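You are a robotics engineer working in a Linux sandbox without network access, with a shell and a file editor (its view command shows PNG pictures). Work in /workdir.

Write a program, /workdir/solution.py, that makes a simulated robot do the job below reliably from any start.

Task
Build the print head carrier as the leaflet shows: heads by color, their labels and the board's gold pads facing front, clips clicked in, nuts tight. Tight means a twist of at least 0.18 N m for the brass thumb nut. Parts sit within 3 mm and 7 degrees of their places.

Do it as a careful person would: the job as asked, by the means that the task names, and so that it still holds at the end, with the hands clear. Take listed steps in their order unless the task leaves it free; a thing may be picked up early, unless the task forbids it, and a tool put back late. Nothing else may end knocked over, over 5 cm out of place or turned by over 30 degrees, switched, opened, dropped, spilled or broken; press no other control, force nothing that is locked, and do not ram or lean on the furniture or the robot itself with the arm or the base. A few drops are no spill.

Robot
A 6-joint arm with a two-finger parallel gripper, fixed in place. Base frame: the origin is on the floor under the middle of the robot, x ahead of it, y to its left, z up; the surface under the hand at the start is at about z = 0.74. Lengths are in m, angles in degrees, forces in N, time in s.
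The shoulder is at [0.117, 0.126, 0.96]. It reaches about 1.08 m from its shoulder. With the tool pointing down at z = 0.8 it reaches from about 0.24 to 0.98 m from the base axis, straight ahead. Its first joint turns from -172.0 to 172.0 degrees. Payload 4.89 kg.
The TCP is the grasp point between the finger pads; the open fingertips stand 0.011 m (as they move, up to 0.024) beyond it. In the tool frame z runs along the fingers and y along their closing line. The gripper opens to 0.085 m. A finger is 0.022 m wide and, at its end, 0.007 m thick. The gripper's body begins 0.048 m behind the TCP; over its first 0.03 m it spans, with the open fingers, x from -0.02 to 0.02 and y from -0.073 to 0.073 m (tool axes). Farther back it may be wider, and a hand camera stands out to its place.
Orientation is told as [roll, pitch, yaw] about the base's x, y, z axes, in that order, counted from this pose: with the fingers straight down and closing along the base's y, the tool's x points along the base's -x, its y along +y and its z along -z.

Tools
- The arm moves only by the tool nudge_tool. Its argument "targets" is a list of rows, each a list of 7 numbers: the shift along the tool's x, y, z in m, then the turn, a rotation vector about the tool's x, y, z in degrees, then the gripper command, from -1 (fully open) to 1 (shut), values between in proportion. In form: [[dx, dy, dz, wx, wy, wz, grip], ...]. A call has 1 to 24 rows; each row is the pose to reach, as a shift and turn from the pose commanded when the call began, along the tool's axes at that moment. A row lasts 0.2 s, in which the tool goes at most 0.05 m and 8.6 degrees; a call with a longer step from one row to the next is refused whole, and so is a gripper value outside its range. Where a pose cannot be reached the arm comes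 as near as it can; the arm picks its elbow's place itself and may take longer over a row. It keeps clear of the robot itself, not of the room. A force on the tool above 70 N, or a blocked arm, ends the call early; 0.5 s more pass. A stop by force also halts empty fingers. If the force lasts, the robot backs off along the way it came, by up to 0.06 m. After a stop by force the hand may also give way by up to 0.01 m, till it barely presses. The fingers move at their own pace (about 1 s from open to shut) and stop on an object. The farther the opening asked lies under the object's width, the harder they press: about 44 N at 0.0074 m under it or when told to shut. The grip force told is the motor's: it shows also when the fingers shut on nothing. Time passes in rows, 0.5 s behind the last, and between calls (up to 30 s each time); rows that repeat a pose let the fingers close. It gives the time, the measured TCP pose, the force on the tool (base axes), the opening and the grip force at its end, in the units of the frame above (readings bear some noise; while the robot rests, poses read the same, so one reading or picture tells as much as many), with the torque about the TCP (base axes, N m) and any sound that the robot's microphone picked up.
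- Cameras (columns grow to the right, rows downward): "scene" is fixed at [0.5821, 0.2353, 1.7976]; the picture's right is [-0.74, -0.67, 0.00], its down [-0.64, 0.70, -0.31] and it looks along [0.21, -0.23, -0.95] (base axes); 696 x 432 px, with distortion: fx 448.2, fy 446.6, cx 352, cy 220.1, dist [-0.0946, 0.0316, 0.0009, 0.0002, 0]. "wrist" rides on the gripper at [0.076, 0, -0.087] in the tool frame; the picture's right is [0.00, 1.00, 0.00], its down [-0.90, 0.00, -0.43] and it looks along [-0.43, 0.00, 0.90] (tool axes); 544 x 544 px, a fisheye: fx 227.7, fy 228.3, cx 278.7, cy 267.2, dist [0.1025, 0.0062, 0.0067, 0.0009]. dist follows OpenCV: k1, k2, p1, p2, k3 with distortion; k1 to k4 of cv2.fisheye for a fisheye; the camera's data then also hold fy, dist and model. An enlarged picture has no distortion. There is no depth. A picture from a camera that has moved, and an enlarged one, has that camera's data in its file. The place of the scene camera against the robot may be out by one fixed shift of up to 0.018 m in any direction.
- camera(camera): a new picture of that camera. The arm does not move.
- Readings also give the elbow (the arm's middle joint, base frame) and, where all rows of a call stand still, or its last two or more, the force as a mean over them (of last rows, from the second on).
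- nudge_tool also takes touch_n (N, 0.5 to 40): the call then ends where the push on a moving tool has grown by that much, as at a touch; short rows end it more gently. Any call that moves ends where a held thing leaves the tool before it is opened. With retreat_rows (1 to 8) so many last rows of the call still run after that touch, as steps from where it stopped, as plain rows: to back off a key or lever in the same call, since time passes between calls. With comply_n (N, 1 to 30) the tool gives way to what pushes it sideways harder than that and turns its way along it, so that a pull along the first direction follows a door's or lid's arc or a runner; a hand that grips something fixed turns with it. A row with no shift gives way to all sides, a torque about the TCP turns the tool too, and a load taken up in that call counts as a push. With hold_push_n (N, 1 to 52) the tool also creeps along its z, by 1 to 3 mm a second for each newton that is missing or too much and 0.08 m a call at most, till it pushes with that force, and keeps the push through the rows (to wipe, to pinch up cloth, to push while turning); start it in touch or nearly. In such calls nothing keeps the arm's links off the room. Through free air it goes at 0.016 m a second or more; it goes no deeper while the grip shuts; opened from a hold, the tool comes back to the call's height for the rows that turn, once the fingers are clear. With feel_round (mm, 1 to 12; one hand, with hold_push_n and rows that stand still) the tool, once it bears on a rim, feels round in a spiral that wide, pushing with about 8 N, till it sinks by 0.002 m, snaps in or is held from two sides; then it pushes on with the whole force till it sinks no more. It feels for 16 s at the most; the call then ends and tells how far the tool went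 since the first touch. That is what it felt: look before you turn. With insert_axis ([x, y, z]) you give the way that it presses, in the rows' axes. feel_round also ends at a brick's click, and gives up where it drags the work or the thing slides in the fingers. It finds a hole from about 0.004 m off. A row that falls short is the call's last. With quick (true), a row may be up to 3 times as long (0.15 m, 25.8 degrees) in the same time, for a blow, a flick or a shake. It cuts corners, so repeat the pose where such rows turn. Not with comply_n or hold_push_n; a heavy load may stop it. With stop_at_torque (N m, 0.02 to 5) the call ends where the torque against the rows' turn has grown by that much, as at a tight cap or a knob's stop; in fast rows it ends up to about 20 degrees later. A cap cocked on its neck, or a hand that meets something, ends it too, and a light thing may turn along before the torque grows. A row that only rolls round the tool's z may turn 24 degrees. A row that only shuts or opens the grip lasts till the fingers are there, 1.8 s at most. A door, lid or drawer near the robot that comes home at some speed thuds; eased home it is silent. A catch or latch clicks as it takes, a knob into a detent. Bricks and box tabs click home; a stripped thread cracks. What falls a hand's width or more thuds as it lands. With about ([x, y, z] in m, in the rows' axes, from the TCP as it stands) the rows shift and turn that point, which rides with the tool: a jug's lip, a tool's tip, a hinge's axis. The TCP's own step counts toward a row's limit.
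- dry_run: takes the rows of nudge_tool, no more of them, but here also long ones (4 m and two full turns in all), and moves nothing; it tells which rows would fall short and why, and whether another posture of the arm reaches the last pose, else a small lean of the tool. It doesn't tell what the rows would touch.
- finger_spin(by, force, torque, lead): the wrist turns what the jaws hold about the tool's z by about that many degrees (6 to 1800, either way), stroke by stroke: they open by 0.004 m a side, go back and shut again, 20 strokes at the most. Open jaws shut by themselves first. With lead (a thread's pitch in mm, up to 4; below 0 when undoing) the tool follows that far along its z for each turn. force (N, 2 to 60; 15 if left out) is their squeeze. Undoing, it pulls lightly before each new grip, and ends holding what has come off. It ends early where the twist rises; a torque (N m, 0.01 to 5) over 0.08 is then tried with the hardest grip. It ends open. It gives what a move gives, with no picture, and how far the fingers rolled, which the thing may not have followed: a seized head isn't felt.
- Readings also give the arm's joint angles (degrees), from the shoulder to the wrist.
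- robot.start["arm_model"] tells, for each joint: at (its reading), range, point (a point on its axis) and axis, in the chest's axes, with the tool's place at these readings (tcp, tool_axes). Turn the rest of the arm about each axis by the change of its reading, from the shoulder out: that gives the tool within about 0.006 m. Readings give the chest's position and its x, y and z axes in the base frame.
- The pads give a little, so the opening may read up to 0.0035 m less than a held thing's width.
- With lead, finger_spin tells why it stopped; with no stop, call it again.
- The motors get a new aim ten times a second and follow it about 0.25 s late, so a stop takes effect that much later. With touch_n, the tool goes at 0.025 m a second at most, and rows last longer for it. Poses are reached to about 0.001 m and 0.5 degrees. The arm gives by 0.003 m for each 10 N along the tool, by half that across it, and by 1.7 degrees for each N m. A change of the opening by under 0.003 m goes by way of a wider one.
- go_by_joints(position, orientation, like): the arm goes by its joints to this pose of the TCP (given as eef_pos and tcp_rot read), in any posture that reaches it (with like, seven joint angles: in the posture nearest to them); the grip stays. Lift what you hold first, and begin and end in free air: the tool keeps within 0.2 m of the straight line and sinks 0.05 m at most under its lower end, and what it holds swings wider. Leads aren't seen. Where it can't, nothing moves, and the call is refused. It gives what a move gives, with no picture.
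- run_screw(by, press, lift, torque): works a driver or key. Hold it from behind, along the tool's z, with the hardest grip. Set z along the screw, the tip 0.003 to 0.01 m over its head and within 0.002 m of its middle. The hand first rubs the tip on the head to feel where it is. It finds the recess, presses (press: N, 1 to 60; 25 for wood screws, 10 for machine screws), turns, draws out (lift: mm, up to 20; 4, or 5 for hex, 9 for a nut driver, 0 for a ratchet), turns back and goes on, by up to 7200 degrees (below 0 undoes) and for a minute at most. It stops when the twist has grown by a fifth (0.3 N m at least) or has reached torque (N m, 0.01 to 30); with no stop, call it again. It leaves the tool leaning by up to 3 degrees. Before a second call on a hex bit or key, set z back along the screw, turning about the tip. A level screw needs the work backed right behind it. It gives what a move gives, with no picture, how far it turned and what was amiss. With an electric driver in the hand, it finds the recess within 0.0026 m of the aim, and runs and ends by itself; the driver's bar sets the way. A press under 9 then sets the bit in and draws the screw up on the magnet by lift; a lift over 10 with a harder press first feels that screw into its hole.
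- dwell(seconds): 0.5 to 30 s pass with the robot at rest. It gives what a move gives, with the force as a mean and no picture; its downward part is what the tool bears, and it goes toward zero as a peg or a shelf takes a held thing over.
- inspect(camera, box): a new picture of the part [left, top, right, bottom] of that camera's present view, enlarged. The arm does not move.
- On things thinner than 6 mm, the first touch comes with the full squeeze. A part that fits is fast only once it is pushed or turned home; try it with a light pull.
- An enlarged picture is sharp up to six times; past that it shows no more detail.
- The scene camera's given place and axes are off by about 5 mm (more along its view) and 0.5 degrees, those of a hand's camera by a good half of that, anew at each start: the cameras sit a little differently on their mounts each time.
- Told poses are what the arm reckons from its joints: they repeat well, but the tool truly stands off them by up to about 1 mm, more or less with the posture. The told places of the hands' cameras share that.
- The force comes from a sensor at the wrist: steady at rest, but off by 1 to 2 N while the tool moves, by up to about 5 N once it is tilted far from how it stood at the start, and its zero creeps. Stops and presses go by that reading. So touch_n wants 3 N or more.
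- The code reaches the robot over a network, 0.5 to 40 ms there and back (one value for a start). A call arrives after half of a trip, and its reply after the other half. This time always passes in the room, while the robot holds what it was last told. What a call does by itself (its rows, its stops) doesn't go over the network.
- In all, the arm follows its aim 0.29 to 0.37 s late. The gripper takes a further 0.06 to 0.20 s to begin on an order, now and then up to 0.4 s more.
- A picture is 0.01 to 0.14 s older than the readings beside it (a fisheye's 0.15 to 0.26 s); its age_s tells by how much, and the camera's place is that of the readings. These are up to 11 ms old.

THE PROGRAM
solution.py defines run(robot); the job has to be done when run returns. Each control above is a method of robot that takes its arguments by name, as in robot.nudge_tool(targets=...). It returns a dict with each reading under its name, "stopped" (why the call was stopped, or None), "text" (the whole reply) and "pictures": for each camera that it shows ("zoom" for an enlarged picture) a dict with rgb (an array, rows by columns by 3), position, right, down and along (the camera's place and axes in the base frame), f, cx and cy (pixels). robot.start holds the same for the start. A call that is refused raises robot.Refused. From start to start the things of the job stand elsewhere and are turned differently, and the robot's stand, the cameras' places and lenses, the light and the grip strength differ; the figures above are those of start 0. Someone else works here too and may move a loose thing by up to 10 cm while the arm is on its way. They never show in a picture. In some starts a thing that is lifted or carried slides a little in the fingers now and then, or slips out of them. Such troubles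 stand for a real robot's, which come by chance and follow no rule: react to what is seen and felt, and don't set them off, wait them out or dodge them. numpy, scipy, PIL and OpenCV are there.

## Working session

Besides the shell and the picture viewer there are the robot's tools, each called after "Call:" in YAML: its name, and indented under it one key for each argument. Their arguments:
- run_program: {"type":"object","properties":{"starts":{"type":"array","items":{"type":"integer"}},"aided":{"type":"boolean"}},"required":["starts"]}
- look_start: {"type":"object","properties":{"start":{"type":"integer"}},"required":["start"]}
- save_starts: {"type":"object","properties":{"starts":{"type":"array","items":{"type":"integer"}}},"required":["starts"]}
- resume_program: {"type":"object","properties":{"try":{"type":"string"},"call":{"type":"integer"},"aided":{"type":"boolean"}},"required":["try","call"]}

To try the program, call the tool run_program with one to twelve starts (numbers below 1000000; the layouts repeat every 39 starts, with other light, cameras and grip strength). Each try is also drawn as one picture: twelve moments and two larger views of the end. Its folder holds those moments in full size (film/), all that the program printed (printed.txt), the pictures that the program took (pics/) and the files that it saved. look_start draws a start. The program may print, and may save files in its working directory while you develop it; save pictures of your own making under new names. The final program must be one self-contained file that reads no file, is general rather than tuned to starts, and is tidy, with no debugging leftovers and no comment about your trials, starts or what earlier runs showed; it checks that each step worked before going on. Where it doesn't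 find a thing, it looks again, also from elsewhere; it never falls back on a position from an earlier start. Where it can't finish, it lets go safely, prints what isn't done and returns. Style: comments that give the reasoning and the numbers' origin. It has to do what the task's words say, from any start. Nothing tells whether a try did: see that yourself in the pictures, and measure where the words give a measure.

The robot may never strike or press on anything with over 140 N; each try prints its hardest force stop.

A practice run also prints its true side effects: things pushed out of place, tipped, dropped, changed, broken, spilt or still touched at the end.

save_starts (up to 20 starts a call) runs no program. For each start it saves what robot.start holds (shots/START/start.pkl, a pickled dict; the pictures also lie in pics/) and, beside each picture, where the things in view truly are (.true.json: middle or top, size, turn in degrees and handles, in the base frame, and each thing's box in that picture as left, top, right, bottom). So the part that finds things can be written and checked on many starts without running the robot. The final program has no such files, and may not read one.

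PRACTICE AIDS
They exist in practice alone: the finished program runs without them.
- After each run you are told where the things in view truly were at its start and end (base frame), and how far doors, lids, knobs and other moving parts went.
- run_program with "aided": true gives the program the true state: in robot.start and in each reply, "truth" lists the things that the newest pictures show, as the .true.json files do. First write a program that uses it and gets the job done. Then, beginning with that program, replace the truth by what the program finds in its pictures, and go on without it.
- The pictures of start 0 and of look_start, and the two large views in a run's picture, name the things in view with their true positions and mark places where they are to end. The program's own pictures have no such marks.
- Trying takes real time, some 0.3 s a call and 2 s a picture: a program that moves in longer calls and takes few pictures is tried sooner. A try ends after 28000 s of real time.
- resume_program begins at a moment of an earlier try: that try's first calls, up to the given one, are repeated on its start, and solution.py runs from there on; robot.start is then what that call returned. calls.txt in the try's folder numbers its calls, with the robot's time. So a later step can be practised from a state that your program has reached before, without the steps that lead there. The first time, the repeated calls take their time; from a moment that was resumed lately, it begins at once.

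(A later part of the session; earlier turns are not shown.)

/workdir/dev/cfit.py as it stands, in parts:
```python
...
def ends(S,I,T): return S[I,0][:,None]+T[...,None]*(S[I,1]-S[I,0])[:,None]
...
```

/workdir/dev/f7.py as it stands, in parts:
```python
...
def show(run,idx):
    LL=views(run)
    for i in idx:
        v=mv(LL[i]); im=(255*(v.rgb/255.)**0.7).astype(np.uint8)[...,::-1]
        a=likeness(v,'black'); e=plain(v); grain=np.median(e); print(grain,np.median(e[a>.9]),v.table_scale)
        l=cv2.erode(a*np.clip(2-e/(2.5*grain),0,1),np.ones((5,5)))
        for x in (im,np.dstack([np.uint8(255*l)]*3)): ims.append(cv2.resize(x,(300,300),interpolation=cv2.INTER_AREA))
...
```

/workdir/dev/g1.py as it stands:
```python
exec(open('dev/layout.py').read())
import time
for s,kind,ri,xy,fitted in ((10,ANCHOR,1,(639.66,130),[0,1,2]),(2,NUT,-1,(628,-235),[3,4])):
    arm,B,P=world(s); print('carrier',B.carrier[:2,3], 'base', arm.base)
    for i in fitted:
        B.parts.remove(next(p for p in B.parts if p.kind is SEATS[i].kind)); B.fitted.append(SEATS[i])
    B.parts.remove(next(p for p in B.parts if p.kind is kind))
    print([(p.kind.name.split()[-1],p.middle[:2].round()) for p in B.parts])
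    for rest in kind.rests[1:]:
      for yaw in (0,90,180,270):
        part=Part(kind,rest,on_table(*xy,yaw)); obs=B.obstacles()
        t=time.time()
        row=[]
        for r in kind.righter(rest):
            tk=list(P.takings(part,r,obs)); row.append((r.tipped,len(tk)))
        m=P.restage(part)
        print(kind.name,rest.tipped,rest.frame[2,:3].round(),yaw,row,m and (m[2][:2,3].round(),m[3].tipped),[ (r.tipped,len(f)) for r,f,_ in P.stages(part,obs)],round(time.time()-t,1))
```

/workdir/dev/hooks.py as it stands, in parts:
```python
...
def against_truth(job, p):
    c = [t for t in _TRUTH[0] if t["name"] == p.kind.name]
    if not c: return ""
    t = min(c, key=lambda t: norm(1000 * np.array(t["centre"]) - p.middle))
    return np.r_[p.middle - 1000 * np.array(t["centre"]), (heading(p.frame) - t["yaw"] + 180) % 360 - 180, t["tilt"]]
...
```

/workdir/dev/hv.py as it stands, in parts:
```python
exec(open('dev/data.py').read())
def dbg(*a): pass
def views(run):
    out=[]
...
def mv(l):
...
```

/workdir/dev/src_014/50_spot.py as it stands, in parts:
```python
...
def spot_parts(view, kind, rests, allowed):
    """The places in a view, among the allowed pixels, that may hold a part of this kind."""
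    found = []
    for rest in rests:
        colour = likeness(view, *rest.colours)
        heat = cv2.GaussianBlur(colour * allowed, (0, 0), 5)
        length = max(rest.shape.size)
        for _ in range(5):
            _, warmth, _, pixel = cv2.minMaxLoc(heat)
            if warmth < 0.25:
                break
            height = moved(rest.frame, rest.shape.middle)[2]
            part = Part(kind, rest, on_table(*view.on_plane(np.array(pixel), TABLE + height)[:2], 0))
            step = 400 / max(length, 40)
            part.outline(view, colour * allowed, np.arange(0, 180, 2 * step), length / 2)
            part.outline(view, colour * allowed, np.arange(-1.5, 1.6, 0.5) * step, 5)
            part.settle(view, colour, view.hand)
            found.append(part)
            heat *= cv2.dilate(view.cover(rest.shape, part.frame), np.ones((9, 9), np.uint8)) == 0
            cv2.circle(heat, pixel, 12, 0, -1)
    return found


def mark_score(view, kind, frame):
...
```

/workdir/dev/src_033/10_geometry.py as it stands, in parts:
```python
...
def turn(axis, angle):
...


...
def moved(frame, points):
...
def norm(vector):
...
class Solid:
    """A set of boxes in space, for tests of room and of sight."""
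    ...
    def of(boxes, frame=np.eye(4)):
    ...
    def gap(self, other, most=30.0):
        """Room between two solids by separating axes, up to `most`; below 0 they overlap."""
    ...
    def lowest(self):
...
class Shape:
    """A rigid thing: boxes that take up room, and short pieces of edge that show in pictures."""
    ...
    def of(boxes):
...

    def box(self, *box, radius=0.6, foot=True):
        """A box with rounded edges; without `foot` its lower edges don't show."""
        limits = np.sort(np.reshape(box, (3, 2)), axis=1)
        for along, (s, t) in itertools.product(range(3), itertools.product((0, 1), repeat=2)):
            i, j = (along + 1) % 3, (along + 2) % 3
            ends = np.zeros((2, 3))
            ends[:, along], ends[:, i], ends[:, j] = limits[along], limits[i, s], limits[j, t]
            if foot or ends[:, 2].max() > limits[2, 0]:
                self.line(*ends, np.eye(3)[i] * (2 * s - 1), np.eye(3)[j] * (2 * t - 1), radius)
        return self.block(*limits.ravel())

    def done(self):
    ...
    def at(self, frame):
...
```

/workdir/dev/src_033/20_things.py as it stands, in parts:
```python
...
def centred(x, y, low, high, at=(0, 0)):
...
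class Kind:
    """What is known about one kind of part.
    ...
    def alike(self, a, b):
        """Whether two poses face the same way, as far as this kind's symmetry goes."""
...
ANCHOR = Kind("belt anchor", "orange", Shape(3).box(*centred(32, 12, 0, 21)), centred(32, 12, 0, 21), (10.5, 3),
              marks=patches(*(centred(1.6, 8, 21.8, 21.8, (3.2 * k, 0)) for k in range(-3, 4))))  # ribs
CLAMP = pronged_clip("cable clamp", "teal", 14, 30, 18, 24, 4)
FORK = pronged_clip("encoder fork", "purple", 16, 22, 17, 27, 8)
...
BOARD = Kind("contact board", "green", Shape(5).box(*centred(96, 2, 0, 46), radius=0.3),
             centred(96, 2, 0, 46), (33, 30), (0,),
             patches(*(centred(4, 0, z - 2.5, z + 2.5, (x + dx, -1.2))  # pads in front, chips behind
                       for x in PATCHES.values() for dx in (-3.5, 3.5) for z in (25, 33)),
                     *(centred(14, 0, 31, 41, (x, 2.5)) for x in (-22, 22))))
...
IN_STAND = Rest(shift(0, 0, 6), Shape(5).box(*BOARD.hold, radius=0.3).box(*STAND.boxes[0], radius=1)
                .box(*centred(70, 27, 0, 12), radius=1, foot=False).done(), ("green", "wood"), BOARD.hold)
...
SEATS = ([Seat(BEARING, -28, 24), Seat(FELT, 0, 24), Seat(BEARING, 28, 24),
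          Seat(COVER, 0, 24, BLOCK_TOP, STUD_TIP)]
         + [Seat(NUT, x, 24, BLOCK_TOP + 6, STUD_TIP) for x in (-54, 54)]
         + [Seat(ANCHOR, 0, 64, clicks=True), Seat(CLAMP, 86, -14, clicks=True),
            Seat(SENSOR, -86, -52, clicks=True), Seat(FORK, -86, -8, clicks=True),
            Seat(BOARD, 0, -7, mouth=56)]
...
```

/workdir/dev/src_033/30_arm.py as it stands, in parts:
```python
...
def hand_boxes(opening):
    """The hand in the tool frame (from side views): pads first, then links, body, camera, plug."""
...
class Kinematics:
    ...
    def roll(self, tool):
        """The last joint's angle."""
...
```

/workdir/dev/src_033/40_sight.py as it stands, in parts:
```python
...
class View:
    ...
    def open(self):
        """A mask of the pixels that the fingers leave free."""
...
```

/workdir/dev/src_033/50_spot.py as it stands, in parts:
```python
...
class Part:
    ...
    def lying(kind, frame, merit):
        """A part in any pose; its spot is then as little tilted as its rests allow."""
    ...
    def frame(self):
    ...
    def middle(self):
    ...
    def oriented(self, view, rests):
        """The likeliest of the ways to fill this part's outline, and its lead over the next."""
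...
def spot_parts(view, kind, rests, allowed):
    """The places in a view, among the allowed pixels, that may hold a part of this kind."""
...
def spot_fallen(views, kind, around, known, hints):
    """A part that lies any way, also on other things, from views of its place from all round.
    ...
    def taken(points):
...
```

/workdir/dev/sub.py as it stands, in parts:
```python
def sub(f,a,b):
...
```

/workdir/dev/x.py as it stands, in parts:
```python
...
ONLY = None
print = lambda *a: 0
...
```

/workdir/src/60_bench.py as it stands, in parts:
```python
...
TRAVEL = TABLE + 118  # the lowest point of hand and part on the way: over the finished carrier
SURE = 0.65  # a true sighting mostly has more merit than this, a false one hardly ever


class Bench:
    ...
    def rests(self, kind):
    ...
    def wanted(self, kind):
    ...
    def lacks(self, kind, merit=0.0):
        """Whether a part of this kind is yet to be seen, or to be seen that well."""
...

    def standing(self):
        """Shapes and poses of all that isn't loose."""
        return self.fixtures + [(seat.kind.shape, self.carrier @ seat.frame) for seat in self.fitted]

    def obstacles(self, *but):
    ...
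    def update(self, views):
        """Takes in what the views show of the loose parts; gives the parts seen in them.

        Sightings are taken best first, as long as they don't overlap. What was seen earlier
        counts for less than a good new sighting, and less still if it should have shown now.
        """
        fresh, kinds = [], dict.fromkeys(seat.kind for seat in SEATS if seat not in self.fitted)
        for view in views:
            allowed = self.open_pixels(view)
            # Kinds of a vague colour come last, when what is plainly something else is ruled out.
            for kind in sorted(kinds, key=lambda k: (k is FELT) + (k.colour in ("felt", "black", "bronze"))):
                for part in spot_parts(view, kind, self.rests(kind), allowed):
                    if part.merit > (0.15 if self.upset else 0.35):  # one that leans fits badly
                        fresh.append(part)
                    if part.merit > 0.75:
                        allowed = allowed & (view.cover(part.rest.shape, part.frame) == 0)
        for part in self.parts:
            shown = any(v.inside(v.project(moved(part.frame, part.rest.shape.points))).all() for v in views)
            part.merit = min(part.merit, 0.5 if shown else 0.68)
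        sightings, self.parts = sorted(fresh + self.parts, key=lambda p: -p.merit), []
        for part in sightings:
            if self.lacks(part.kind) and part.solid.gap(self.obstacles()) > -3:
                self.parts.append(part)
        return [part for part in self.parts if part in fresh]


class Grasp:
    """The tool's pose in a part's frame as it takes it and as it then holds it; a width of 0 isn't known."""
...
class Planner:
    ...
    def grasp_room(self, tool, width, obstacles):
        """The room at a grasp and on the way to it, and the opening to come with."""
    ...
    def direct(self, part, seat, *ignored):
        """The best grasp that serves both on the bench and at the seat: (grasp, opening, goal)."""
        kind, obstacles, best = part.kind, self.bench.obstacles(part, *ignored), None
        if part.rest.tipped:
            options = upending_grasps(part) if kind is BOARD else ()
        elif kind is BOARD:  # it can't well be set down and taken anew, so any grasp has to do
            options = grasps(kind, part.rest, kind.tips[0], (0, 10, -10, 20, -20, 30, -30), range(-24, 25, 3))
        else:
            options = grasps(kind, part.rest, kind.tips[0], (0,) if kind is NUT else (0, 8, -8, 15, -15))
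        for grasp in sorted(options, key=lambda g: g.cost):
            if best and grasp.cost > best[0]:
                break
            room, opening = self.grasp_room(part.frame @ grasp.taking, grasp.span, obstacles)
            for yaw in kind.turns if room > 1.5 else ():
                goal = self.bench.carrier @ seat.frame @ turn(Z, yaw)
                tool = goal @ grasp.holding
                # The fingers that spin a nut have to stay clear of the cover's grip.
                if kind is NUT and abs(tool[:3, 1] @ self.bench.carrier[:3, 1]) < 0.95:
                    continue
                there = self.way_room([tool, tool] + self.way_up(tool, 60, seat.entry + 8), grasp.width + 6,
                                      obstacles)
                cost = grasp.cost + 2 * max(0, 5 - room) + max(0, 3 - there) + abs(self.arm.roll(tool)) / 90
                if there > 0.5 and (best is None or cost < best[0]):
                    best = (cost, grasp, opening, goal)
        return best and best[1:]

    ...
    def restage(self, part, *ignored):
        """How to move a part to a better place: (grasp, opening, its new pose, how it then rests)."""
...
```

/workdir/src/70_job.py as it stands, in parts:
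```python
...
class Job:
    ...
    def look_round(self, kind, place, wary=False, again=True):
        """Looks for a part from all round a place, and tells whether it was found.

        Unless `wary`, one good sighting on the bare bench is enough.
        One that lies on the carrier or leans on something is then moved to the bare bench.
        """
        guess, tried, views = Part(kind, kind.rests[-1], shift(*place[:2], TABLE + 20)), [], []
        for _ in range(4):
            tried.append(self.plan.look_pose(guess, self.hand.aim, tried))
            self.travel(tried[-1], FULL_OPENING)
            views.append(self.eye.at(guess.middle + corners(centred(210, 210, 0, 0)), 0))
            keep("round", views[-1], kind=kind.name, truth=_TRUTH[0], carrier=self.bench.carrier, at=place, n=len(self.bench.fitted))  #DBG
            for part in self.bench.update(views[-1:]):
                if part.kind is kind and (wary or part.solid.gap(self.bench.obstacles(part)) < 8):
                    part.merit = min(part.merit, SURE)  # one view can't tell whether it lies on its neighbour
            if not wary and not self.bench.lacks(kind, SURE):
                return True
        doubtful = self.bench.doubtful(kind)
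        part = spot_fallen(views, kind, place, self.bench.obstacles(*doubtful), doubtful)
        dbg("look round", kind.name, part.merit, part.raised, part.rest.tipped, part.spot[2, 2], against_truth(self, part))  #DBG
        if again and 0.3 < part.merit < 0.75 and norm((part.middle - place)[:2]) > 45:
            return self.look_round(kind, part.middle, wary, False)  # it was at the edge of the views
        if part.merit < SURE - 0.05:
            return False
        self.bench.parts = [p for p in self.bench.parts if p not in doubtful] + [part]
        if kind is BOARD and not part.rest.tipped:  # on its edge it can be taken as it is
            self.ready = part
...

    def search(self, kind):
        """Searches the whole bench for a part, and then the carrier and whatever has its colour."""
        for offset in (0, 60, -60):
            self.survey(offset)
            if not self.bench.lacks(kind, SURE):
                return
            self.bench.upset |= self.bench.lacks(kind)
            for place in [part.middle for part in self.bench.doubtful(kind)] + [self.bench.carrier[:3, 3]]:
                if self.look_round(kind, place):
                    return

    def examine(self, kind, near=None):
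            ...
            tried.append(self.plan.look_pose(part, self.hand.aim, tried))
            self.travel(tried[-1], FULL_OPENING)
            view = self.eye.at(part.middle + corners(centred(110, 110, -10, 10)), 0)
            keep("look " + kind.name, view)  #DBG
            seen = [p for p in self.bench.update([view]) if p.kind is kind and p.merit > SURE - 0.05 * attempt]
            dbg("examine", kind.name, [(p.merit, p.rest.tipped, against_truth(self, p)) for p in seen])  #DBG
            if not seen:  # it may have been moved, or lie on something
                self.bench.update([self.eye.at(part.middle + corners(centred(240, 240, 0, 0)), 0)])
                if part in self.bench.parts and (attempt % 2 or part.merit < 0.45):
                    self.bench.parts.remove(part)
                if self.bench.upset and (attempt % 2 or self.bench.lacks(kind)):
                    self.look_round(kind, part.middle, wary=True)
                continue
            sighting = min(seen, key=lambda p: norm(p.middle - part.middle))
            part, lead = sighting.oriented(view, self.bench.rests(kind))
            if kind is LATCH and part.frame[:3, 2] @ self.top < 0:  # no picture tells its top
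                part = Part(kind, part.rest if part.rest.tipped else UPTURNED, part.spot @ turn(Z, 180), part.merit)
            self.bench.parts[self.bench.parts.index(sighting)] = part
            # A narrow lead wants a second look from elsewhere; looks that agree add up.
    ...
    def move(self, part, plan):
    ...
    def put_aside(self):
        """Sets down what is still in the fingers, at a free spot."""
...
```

View /workdir/dev/m.png

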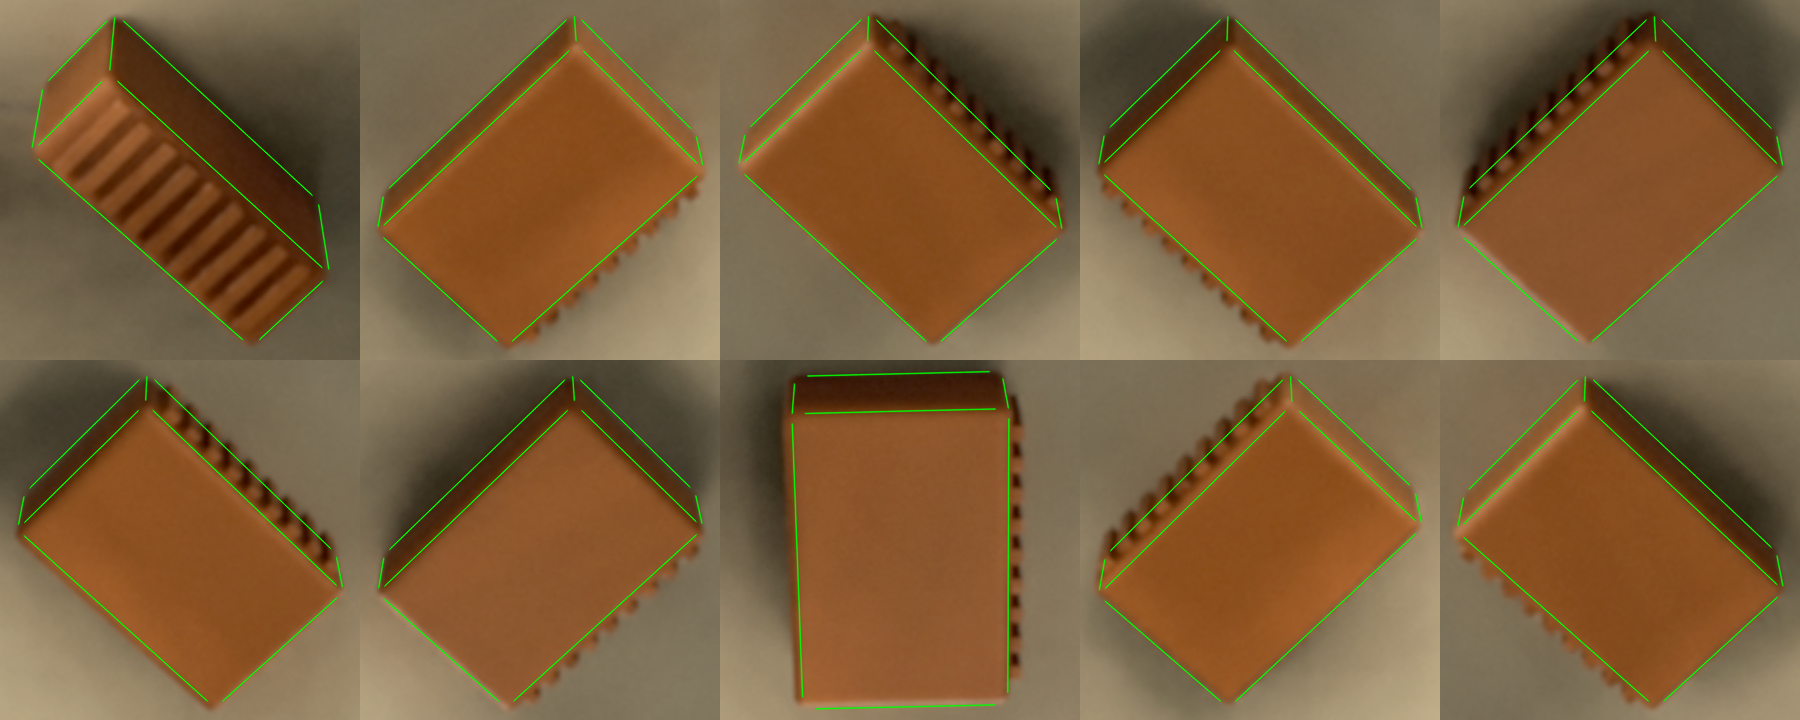

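```bash
cd /workdir && grep -h -A12 '"belt anchor"' shots/0/pics/000_scene.true.json | tr -d '\n ' | cut -c1-400; echo; cat > dev/g3.py <<'E'
exec(open('dev/hv.py').read())
import glob
L=views('034_start205')
V=[mv(L[i]) for i in (74,75,76,77,79,80,85,86,87)]
U=[]
for r in sorted(glob.glob('runs/033_*'))[:10]:
    for l in views(r[5:]):
        if l['tag']=='look belt anchor': U.append(mv(l)); break
for h,rad in ((21,.6),(21.5,.6),(22,.6),(22,1.0),(21.5,1.0),(22.5,1.0)):
    K=Kind("belt anchor", "orange", Shape(3).box(*centred(32, 12, 0, h),radius=rad), centred(32, 12, 0, h), (10.5, 3), marks=ANCHOR.marks.__class__())if 0 else None
    K=Kind("belt anchor", "orange", Shape(3).box(*centred(32, 12, 0, h),radius=rad), centred(32, 12, 0, h), (10.5, 3))
    print(h,rad,[round(max(p.merit for p in spot_parts(v,K,K.rests[:2],v.open)),2) for v in V],[round(max([0]+[p.merit for p in spot_parts(v,K,K.rests[:1],v.open)]),2) for v in U])
E
python3 dev/g3.py
```

```text
{"time_s":0.0,"things":[{"name":"rodbearing","centre":[0.614,0.068,0.75],"size":[0.018,0.02,0.02],"yaw":133.0,"tilt":0,"foot_top_z":[0.74,0.76],"box":[381,290,390,300]},{"name":"rodbearing","centre":[0.722,-0.026,0.75],"size":[0.018,0.02,0.02],"yaw":-28.0,"tilt":0,"foot_top_z":[0.74,0.76],"box":[372,231,383,242]},{"name":"oilfelt","centre":[0.852,0.18,0.75],"size":[0.014,0.02,0.02],"yaw":103.0,"ti

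21 0.6 [np.float64(0.66), np.float64(0.74), np.float64(0.78), np.float64(0.6), np.float64(0.29), np.float64(0.48), np.float64(0.72), np.float64(0.69), np.float64(0.54)] [np.float64(0.94), np.float64(0.96), np.float64(0.96), np.float64(0.96), np.float64(0.94), np.float64(0.96), np.float64(0.87), np.float64(0.87)]
21.5 0.6 [np.float64(0.72), np.float64(0.59), np.float64(0.72), np.float64(0.49), np.float64(0.49), np.float64(0.49), np.float64(0.76), np.float64(0.6), np.float64(0.58)] [np.float64(0.93), np.float64(0.95), np.float64(0.95), np.float64(0.96), np.float64(0.94), np.float64(0.96), np.float64(0.86), np.float64(0.87)]
22 0.6 [np.float64(0.67), np.float64(0.59), np.float64(0.65), np.float64(0.46), np.float64(0.49), np.float64(0.61), np.float64(0.78), np.float64(0.59), np.float64(0.66)] [np.float64(0.93), np.float64(0.95), np.float64(0.86), np.float64(0.95), np.float64(0.9), np.float64(0.95), np.float64(0.81), np.float64(0.86)]
22 1.0 [np.float64(0.61), np.float64(0.59), np.float64(0.72), np.float64(0.51), np.float64(0.58), np.float64(0.49), np.float64(0.8), np.float64(0.59), np.float64(0.55)] [np.float64(0.93), np.float64(0.95), np.float64(0.95), np.float64(0.95), np.float64(0.93), np.float64(0.95), np.float64(0.86), np.float64(0.86)]
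21.5 1.0 [np.float64(0.73), np.float64(0.6), np.float64(0.81), np.float64(0.46), np.float64(0.56), np.float64(0.56), np.float64(0.74), np.float64(0.57), np.float64(0.55)] [np.float64(0.93), np.float64(0.95), np.float64(0.95), np.float64(0.95), np.float64(0.93), np.float64(0.95), np.float64(0.86), np.float64(0.87)]
22.5 1.0 [np.float64(0.85), np.float64(0.67), np.float64(0.73), np.float64(0.55), np.float64(0.73), np.float64(0.54), np.float64(0.74), np.float64(0.8), np.float64(0.84)] [np.float64(0.92), np.float64(0.94), np.float64(0.94), np.float64(0.94), np.float64(0.92), np.float64(0.95), np.float64(0.83), np.float64(0.86)]
```

```bash
cd /workdir && cat dev/sub.py dev/load.py && cat > /tmp/e.py <<'E'
exec(open('dev/sub.py').read())
sub('src/10_geometry.py','''    def box(self, *box, radius=0.6, foot=True):
        """A box with rounded edges; without `foot` its lower edges don't show."""''','''    def box(self, *box, radius=0.6, foot=True, top=True):
        """A box with rounded edges; without `foot` or `top` its lower or upper edges don't show."""''')
sub('src/10_geometry.py','''            if foot or ends[:, 2].max() > limits[2, 0]:''','''            if (foot or ends[:, 2].max() > limits[2, 0]) and (top or ends[:, 2].min() < limits[2, 1]):''')
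sub('src/20_things.py','''CLAMP = pronged''','''for lying in ANCHOR.rests[1:-1]:  # seen from the side, the ribs fray the edges of its top
    lying.shape = Shape(3).box(*ANCHOR.hold, top=False).done()
CLAMP = pronged''')
E
python3 /tmp/e.py; cat > dev/g3.py <<'E'
exec(open('dev/hv.py').read())
L=views('034_start205')
V=[mv(L[i]) for i in (74,75,76,77,79,80,85,86,87)]
def dbg(*a): print(*a)
for v in V:
    p=max(spot_parts(v,ANCHOR,ANCHOR.rests,v.open),key=lambda p:p.merit)
    q,lead=p.oriented(v,ANCHOR.rests)
    print(round(p.merit,2),p.rest.tipped,p.frame[:3,2].round(1),'->',round(q.merit,2),q.frame[:3,2].round(1),round(lead,2),q.middle.round(1))
E
python3 dev/g3.py | sed 's/np.float64//g' | cut -c1-200
```

```text
def sub(f,a,b):
    s=open(f).read(); assert s.count(a)==1,(f,a,s.count(a)); open(f,'w').write(s.replace(a,b))
import glob,pickle,json,sys,time
for f in sorted(glob.glob('/workdir/src/*.py')): exec(compile(open(f).read(),f,'exec'))
np.set_printoptions(precision=2,suppress=True,linewidth=200)
oriented [(1, (0.844585189108165), 0.0), (1, (0.651488714196337), np.float32(0.06531501))]
0.84 1 [ 1. -0.  0.] -> 0.84 [ 1. -0.  0.] 0.13 [629.  130.4 746. ]
oriented [(1, (0.8603311291052002), np.float32(0.34918872)), (1, (0.40653664360086345), 0.0)]
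0.86 1 [1. 0. 0.] -> 0.86 [1. 0. 0.] 0.8 [629.5 130.4 746. ]
oriented [(1, (0.6067215345456118), np.float32(0.0978021)), (1, (0.6872826680652144), 0.0)]
0.64 1 [-1.  0.  0.] -> 0.61 [-1.  0.  0.] 0.02 [630.8 130.1 746. ]
oriented [(1, (0.5852660107939099), np.float32(0.34069)), (1, (0.45532714715901423), 0.0)]
0.59 1 [ 1. -0.  0.] -> 0.59 [ 1. -0.  0.] 0.47 [629.2 130.3 746. ]
oriented [(1, (0.5682721268477704), np.float32(0.39418456)), (1, (0.4584907031315137), 0.0)]
0.57 1 [-1. -0.  0.] -> 0.57 [-1. -0.  0.] 0.5 [628.9 129.4 746. ]
oriented [(1, (0.5401905752998276), 0.0), (1, (0.5111144535496621), np.float32(-0.17723429))]
0.54 1 [-1. -0.  0.] -> 0.54 [-1. -0.  0.] 0.21 [628.8 129.1 746. ]
oriented [(1, (0.7353774510069926), 0.0), (1, (0.6867052969609994), 0.0)]
0.74 1 [1. 0. 0.] -> 0.74 [1. 0. 0.] 0.05 [623.6 129.5 746. ]
oriented [(1, (0.8490212258458402), np.float32(0.29118034)), (1, (0.6555133709587614), 0.0)]
0.85 1 [-1. -0.  0.] -> 0.85 [-1. -0.  0.] 0.48 [624.3 129.2 746. ]
oriented [(1, (0.8212968676868656), 0.0), (1, (0.7331609440876452), np.float32(-0.07881361))]
0.82 1 [-1. -0.  0.] -> 0.82 [-1. -0.  0.] 0.17 [624.7 129.3 746. ]
```

```bash
cd /workdir && cat > /tmp/e.py <<'E'
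exec(open('dev/sub.py').read())
B='src/60_bench.py'; J='src/70_job.py'
sub(B,'''        """Takes in what the views show of the loose parts; gives the parts seen in them.

        Sightings are taken best first, as long as they don't overlap. What was seen earlier
        counts for less than a good new sighting, and less still if it should have shown now.
        """''','''        """Takes in what the views show of the loose parts; gives the parts seen in them.

        What was seen earlier counts for less than a good new sighting, and less still if it should
        have shown now.
        """''')
sub(B,'''            part.merit = min(part.merit, 0.5 if shown else 0.68)
        sightings''','''            part.merit = min(part.merit, 0.5 if shown else 0.68)
        return self.admit(fresh)

    def admit(self, fresh):
        """Takes sightings best first, as long as they don't overlap; gives the fresh ones taken."""
        sightings''')
sub(B,'''        for grasp in sorted(options, key=lambda g: g.cost):
            tool, setting = part.frame @ grasp.taking, rest.frame @ grasp.holding
            hand = Solid.of(hand_boxes(grasp.width + 2), setting)
            level = rest is part.rest or abs(setting[2, 1]) < 0.01
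            if level and hand.lowest() > lowest / 2 and hand.gap(kind.shape.at(rest.frame)) > 0:
                room, opening = self.grasp_room(tool, grasp.width, obstacles)
                if room > 1.2:
                    cost = grasp.cost + 2 * max(0, 5 - room) + abs(self.arm.roll(tool)) / 90 + 20 * tool[2, 2]
                    yield cost, grasp, opening
''','''        # Upside down, a part can be turned over to any side that its symmetry makes alike.
        sides = [turn(Z, yaw) for yaw in (kind.turns if part.rest.tipped > rest.tipped > 0 else (0,))]
        for grasp in sorted(options, key=lambda g: g.cost):
            setting = rest.frame @ grasp.holding
            hand = Solid.of(hand_boxes(grasp.width + 2), setting)
            level = rest is part.rest or abs(setting[2, 1]) < 0.01
            fits = level and hand.lowest() > lowest / 2 and hand.gap(kind.shape.at(rest.frame)) > 0
            for side in sides if fits else ():
                tool = part.frame @ side @ grasp.taking
                room, opening = self.grasp_room(tool, grasp.width, obstacles)
                if room > 1.2:
                    cost = grasp.cost + 2 * max(0, 5 - room) + abs(self.arm.roll(tool)) / 90 + 20 * tool[2, 2]
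                    yield cost, Grasp(side @ grasp.taking, grasp.holding, grasp.width, grasp.cost), opening
''')
sub(J,'''        """Looks for a part from all round a place, and tells whether it was found.

        Unless `wary`, one good sighting on the bare bench is enough.
        One that lies on the carrier or leans on something is then moved to the bare bench.
        """''','''        """Looks for parts of a kind from all round a place, and tells whether none is missing then.

        Unless `wary`, one good sighting on the bare bench is enough.
        A part that lies on the carrier or leans on something is then moved to the bare bench.
        """''')
old=open(J).read(); a=old.index('        doubtful = self.bench.doubtful(kind)\n'); b=old.index('    def search(self')
new='''        found = []
        for _ in range(self.bench.wanted(kind)):  # the first one found may be the fallen part's twin
            doubtful = self.bench.doubtful(kind)
            part = spot_fallen(views, kind, place, self.bench.obstacles(*doubtful), doubtful)
            dbg("look round", kind.name, part.merit, part.raised, part.rest.tipped, part.spot[2, 2], against_truth(self, part))  #DBG
            if again and 0.3 < part.merit < 0.75 and norm((part.middle - place)[:2]) > 45:
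                return self.look_round(kind, part.middle, wary, False)  # it was at the edge of the views
            if part.merit < SURE - 0.05:
                break
            part.merit = max(part.merit, REMEMBERED)
            found += self.bench.admit([part])
            if not self.bench.lacks(kind, SURE):
                break
        for part in found:
            if kind is BOARD and not part.rest.tipped:  # on its edge it can be taken as it is
                self.ready = part
            elif part.raised:
                self.move(part, self.plan.restage(part))
        return not self.bench.lacks(kind, SURE)

'''
open(J,'w').write(old[:a]+new+old[b:])
sub(B,'''0.5 if shown else 0.68)''','''0.5 if shown else REMEMBERED)''')
sub(B,'''hardly ever
''','''hardly ever
REMEMBERED = SURE + 0.03  # still trusted, but any good new sighting goes first
''')
E
python3 /tmp/e.py; python3 dev/g1.py | grep -E "nut 2|anchor 2"
```

```text
belt anchor 2 [ 0.  0. -1.] 0 [(1, 6), (1, 21)] (array([594., 175.]), 1) [(1, 27), (1, 29), (2, 32)] 9.1
belt anchor 2 [ 0.  0. -1.] 90 [(1, 2), (1, 60)] (array([594., 175.]), 1) [(1, 27), (1, 29), (2, 32)] 9.3
belt anchor 2 [ 0.  0. -1.] 180 [(1, 6), (1, 21)] (array([594., 175.]), 1) [(1, 27), (1, 29), (2, 32)] 8.8
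belt anchor 2 [ 0.  0. -1.] 270 [(1, 2), (1, 60)] (array([594., 175.]), 1) [(1, 27), (1, 29), (2, 32)] 8.5
brass thumb nut 2 [ 0.  0. -1.] 0 [(1, 35)] (array([ 594., -227.]), 1) [(1, 24), (2, 28)] 11.0
brass thumb nut 2 [ 0.  0. -1.] 90 [(1, 35)] (array([ 594., -227.]), 1) [(1, 24), (2, 28)] 10.6
brass thumb nut 2 [ 0.  0. -1.] 180 [(1, 35)] (array([ 594., -227.]), 1) [(1, 24), (2, 28)] 8.3
brass thumb nut 2 [ 0.  0. -1.] 270 [(1, 35)] (array([ 594., -227.]), 1) [(1, 24), (2, 28)] 11.0
```

```bash
cd /workdir && sed -n '/def look_round/,/def examine/p' src/70_job.py && sed -n '/def update/,/^class Grasp/p' src/60_bench.py && sed -n '/    def fit(self/,/def withdraw/p' src/70_job.py
```

```text
    def look_round(self, kind, place, wary=False, again=True):
        """Looks for parts of a kind from all round a place, and tells whether none is missing then.

        Unless `wary`, one good sighting on the bare bench is enough.
        A part that lies on the carrier or leans on something is then moved to the bare bench.
        """
        guess, tried, views = Part(kind, kind.rests[-1], shift(*place[:2], TABLE + 20)), [], []
        for _ in range(4):
            tried.append(self.plan.look_pose(guess, self.hand.aim, tried))
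            self.travel(tried[-1], FULL_OPENING)
            views.append(self.eye.at(guess.middle + corners(centred(210, 210, 0, 0)), 0))
            keep("round", views[-1], kind=kind.name, truth=_TRUTH[0], carrier=self.bench.carrier, at=place, n=len(self.bench.fitted))  #DBG
            for part in self.bench.update(views[-1:]):
                if part.kind is kind and (wary or part.solid.gap(self.bench.obstacles(part)) < 8):
                    part.merit = min(part.merit, SURE)  # one view can't tell whether it lies on its neighbour
            if not wary and not self.bench.lacks(kind, SURE):
                return True
        found = []
        for _ in range(self.bench.wanted(kind)):  # the first one found may be the fallen part's twin
            doubtful = self.bench.doubtful(kind)
            part = spot_fallen(views, kind, place, self.bench.obstacles(*doubtful), doubtful)
            dbg("look round", kind.name, part.merit, part.raised, part.rest.tipped, part.spot[2, 2], against_truth(self, part))  #DBG
            if again and 0.3 < part.merit < 0.75 and norm((part.middle - place)[:2]) > 45:
                return self.look_round(kind, part.middle, wary, False)  # it was at the edge of the views
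            if part.merit < SURE - 0.05:
                break
            part.merit = max(part.merit, REMEMBERED)
            found += self.bench.admit([part])
            if not self.bench.lacks(kind, SURE):
                break
        for part in found:
            if kind is BOARD and not part.rest.tipped:  # on its edge it can be taken as it is
                self.ready = part
            elif part.raised:
                self.move(part, self.plan.restage(part))
        return not self.bench.lacks(kind, SURE)

    def search(self, kind):
        """Searches the whole bench for a part, and then the carrier and whatever has its colour."""
        for offset in (0, 60, -60):
            self.survey(offset)
            if not self.bench.lacks(kind, SURE):
                return
            self.bench.upset |= self.bench.lacks(kind)
            for place in [part.middle for part in self.bench.doubtful(kind)] + [self.bench.carrier[:3, 3]]:
                if self.look_round(kind, place):
                    return

    def examine(self, kind, near=None):
    def update(self, views):
        """Takes in what the views show of the loose parts; gives the parts seen in them.

        What was seen earlier counts for less than a good new sighting, and less still if it should
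        have shown now.
        """
        fresh, kinds = [], dict.fromkeys(seat.kind for seat in SEATS if seat not in self.fitted)
        for view in views:
            allowed = self.open_pixels(view)
            # Kinds of a vague colour come last, when what is plainly something else is ruled out.
            for kind in sorted(kinds, key=lambda k: (k is FELT) + (k.colour in ("felt", "black", "bronze"))):
                for part in spot_parts(view, kind, self.rests(kind), allowed):
                    if part.merit > (0.15 if self.upset else 0.35):  # one that leans fits badly
                        fresh.append(part)
                    if part.merit > 0.75:
                        allowed = allowed & (view.cover(part.rest.shape, part.frame) == 0)
        for part in self.parts:
            shown = any(v.inside(v.project(moved(part.frame, part.rest.shape.points))).all() for v in views)
            part.merit = min(part.merit, 0.5 if shown else REMEMBERED)
        return self.admit(fresh)

    def admit(self, fresh):
        """Takes sightings best first, as long as they don't overlap; gives the fresh ones taken."""
        sightings, self.parts = sorted(fresh + self.parts, key=lambda p: -p.merit), []
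        for part in sightings:
            if self.lacks(part.kind) and part.solid.gap(self.obstacles()) > -3:
                self.parts.append(part)
        return [part for part in self.parts if part in fresh]


class Grasp:
    def fit(self, seat):
        for _ in range(15):
            try:
                if self.load:
                    self.put_aside()
                if self.fallen:
                    (kind, place), self.fallen = self.fallen, None
                    if not self.look_round(kind, place):
                        self.search(kind)
                goal = self.take(seat)
                # A part that doesn't go in may have slid in the fingers: measure it once more.
                if self.insert(seat, goal, SEARCH[:9]) or self.insert(seat, goal, SEARCH):
                    return
                raise Setback(f"the {seat.kind.name} didn't go in")
            except Setback as setback:
                print(f"Trying again: {setback}.")
                dbg("SETBACK", setback)  #DBG
        raise Impasse(f"the {seat.kind.name} couldn't be fitted")

    def withdraw(self):
```

```bash
cd /workdir && cat > /tmp/e.py <<'E'
exec(open('dev/sub.py').read())
B='src/60_bench.py'; J='src/70_job.py'
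sub(J,'''            elif part.raised:
                self.move(part, self.plan.restage(part))
''','''            elif part.raised:
                self.fallen = kind, part.middle  # should the move fail, the next try begins here
                self.move(part, self.plan.restage(part))
                self.fallen = None
''')
sub(B,'''    def standing(self):''','''    def forget(self, part):
        self.parts = [other for other in self.parts if other is not part]

    def standing(self):''')
sub(J,'''                if part in self.bench.parts and (attempt % 2 or part.merit < 0.45):
                    self.bench.parts.remove(part)''','''                if attempt % 2 or part.merit < 0.45:
                    self.bench.forget(part)''')
sub(J,'''        self.bench.parts.remove(part)
        if part.rest is IN_STAND''','''        self.bench.forget(part)
        if part.rest is IN_STAND''')
sub(J,'''            self.bench.parts.remove(part)
            self.ready''','''            self.bench.forget(part)
            self.ready''')
sub(J,'''                if self.load:
                    self.put_aside()
                if self.fallen:''','''                if self.load:
                    self.put_aside()
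                    missing = [other.kind for other in SEATS if self.bench.lacks(other.kind)]
                    if missing and not self.fallen:  # it may be what blocks the seat
                        self.fallen = missing[0], moved(self.bench.carrier, seat.frame[:3, 3])
                if self.fallen:''')
E
python3 /tmp/e.py; grep -n "parts.remove\|parts.pop" src/*.py
(cat dev/drop2.py dev/layouts.txt; cat <<'E'
LIMIT = 2700
def C(only, where, tumble=False, skip=(), **kw): return dict(ONLY=only, TUMBLE=tumble, DROP=lambda seat: None if SEATS.index(seat) in skip else where, **kw)
CONFIG = {0: C([0, 1, 2], 'seat', skip=[1]), 1: C([0, 1, 2], 'seat', skip=[1]), 2: C([3, 4, 5], 'seat', skip=[3]), 3: C([3, 4, 5], 'seat', skip=[3]),
  12: C([0, 1, 2], 'seat', skip=[1, 2]), 13: C([3, 4, 5], 'seat', skip=[3, 5]), 14: C([4, 5, 3], 'bench', True, skip=[3]), 15: C([6], 'bench', True),
  16: C([6, 7], 'seat'), 17: C([0, 1, 2], 'seat', skip=[1, 2]), 18: C([3, 4, 5], 'seat', skip=[3, 5]), 19: C([6, 9], 'bench', True)}
E
) > dev/x.py; dev/build.sh dev dev/x.py; (cd /workdir; timeout 500 python3 dev/n4.py 4 "[4,6]" | tail -12)
```

```text
src/70_job.py:284:            self.fallen = part.kind, self.bench.parts.pop().middle
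src/70_job.py:318:            self.fallen, self.bench.upset = (BOARD, self.bench.parts.pop().middle), True
2194 solution.py
2 brass thumb nut t 2 gap 14 r 882 OK ['nut>0.0, 0.0 t22 0.0, 0.0 c2', 'nut>-35.0, -0.0 t21 55.0, -0.0 c15', 'nut>-35.0, -0.0 t10 55.0, -0.0 c14'] 8
4 brass thumb nut t 1 gap 30 r 766 OK ['nut>-0.0, 0.0 t11 -0.0, 0.0 c5', 'nut>-35.0, -0.0 t10 55.0, -0.0 c13'] 3
10 belt anchor t 1 gap 4 r 708 OK ['belt anchor blocked by magenta print head', 'head>-10.0, 0.0', 'anchor>-35.0, -0.0 t10 55.0, -0.0 c8'] 3
12 belt anchor t 1 gap 7 r 749 OK ['anchor>20.0, -0.0 t11 20.0, -0.0 c11', 'anchor>-35.0, -0.0 t10 55.0, -0.0 c17'] 2
14 belt anchor t 1 gap 3 r 771 OK ['anchor>10.0, 14.0 t11 10.0, -0.0 c17', 'anchor>-35.0, -0.0 t10 55.0, -0.0 c8'] 3
18 belt anchor t 1 gap 12 r 720 OK ['anchor>10.0, -0.0 t11 10.0, -0.0 c8', 'anchor>-35.0, -0.0 t10 55.0, -0.0 c17'] 2
{True: 20}
```

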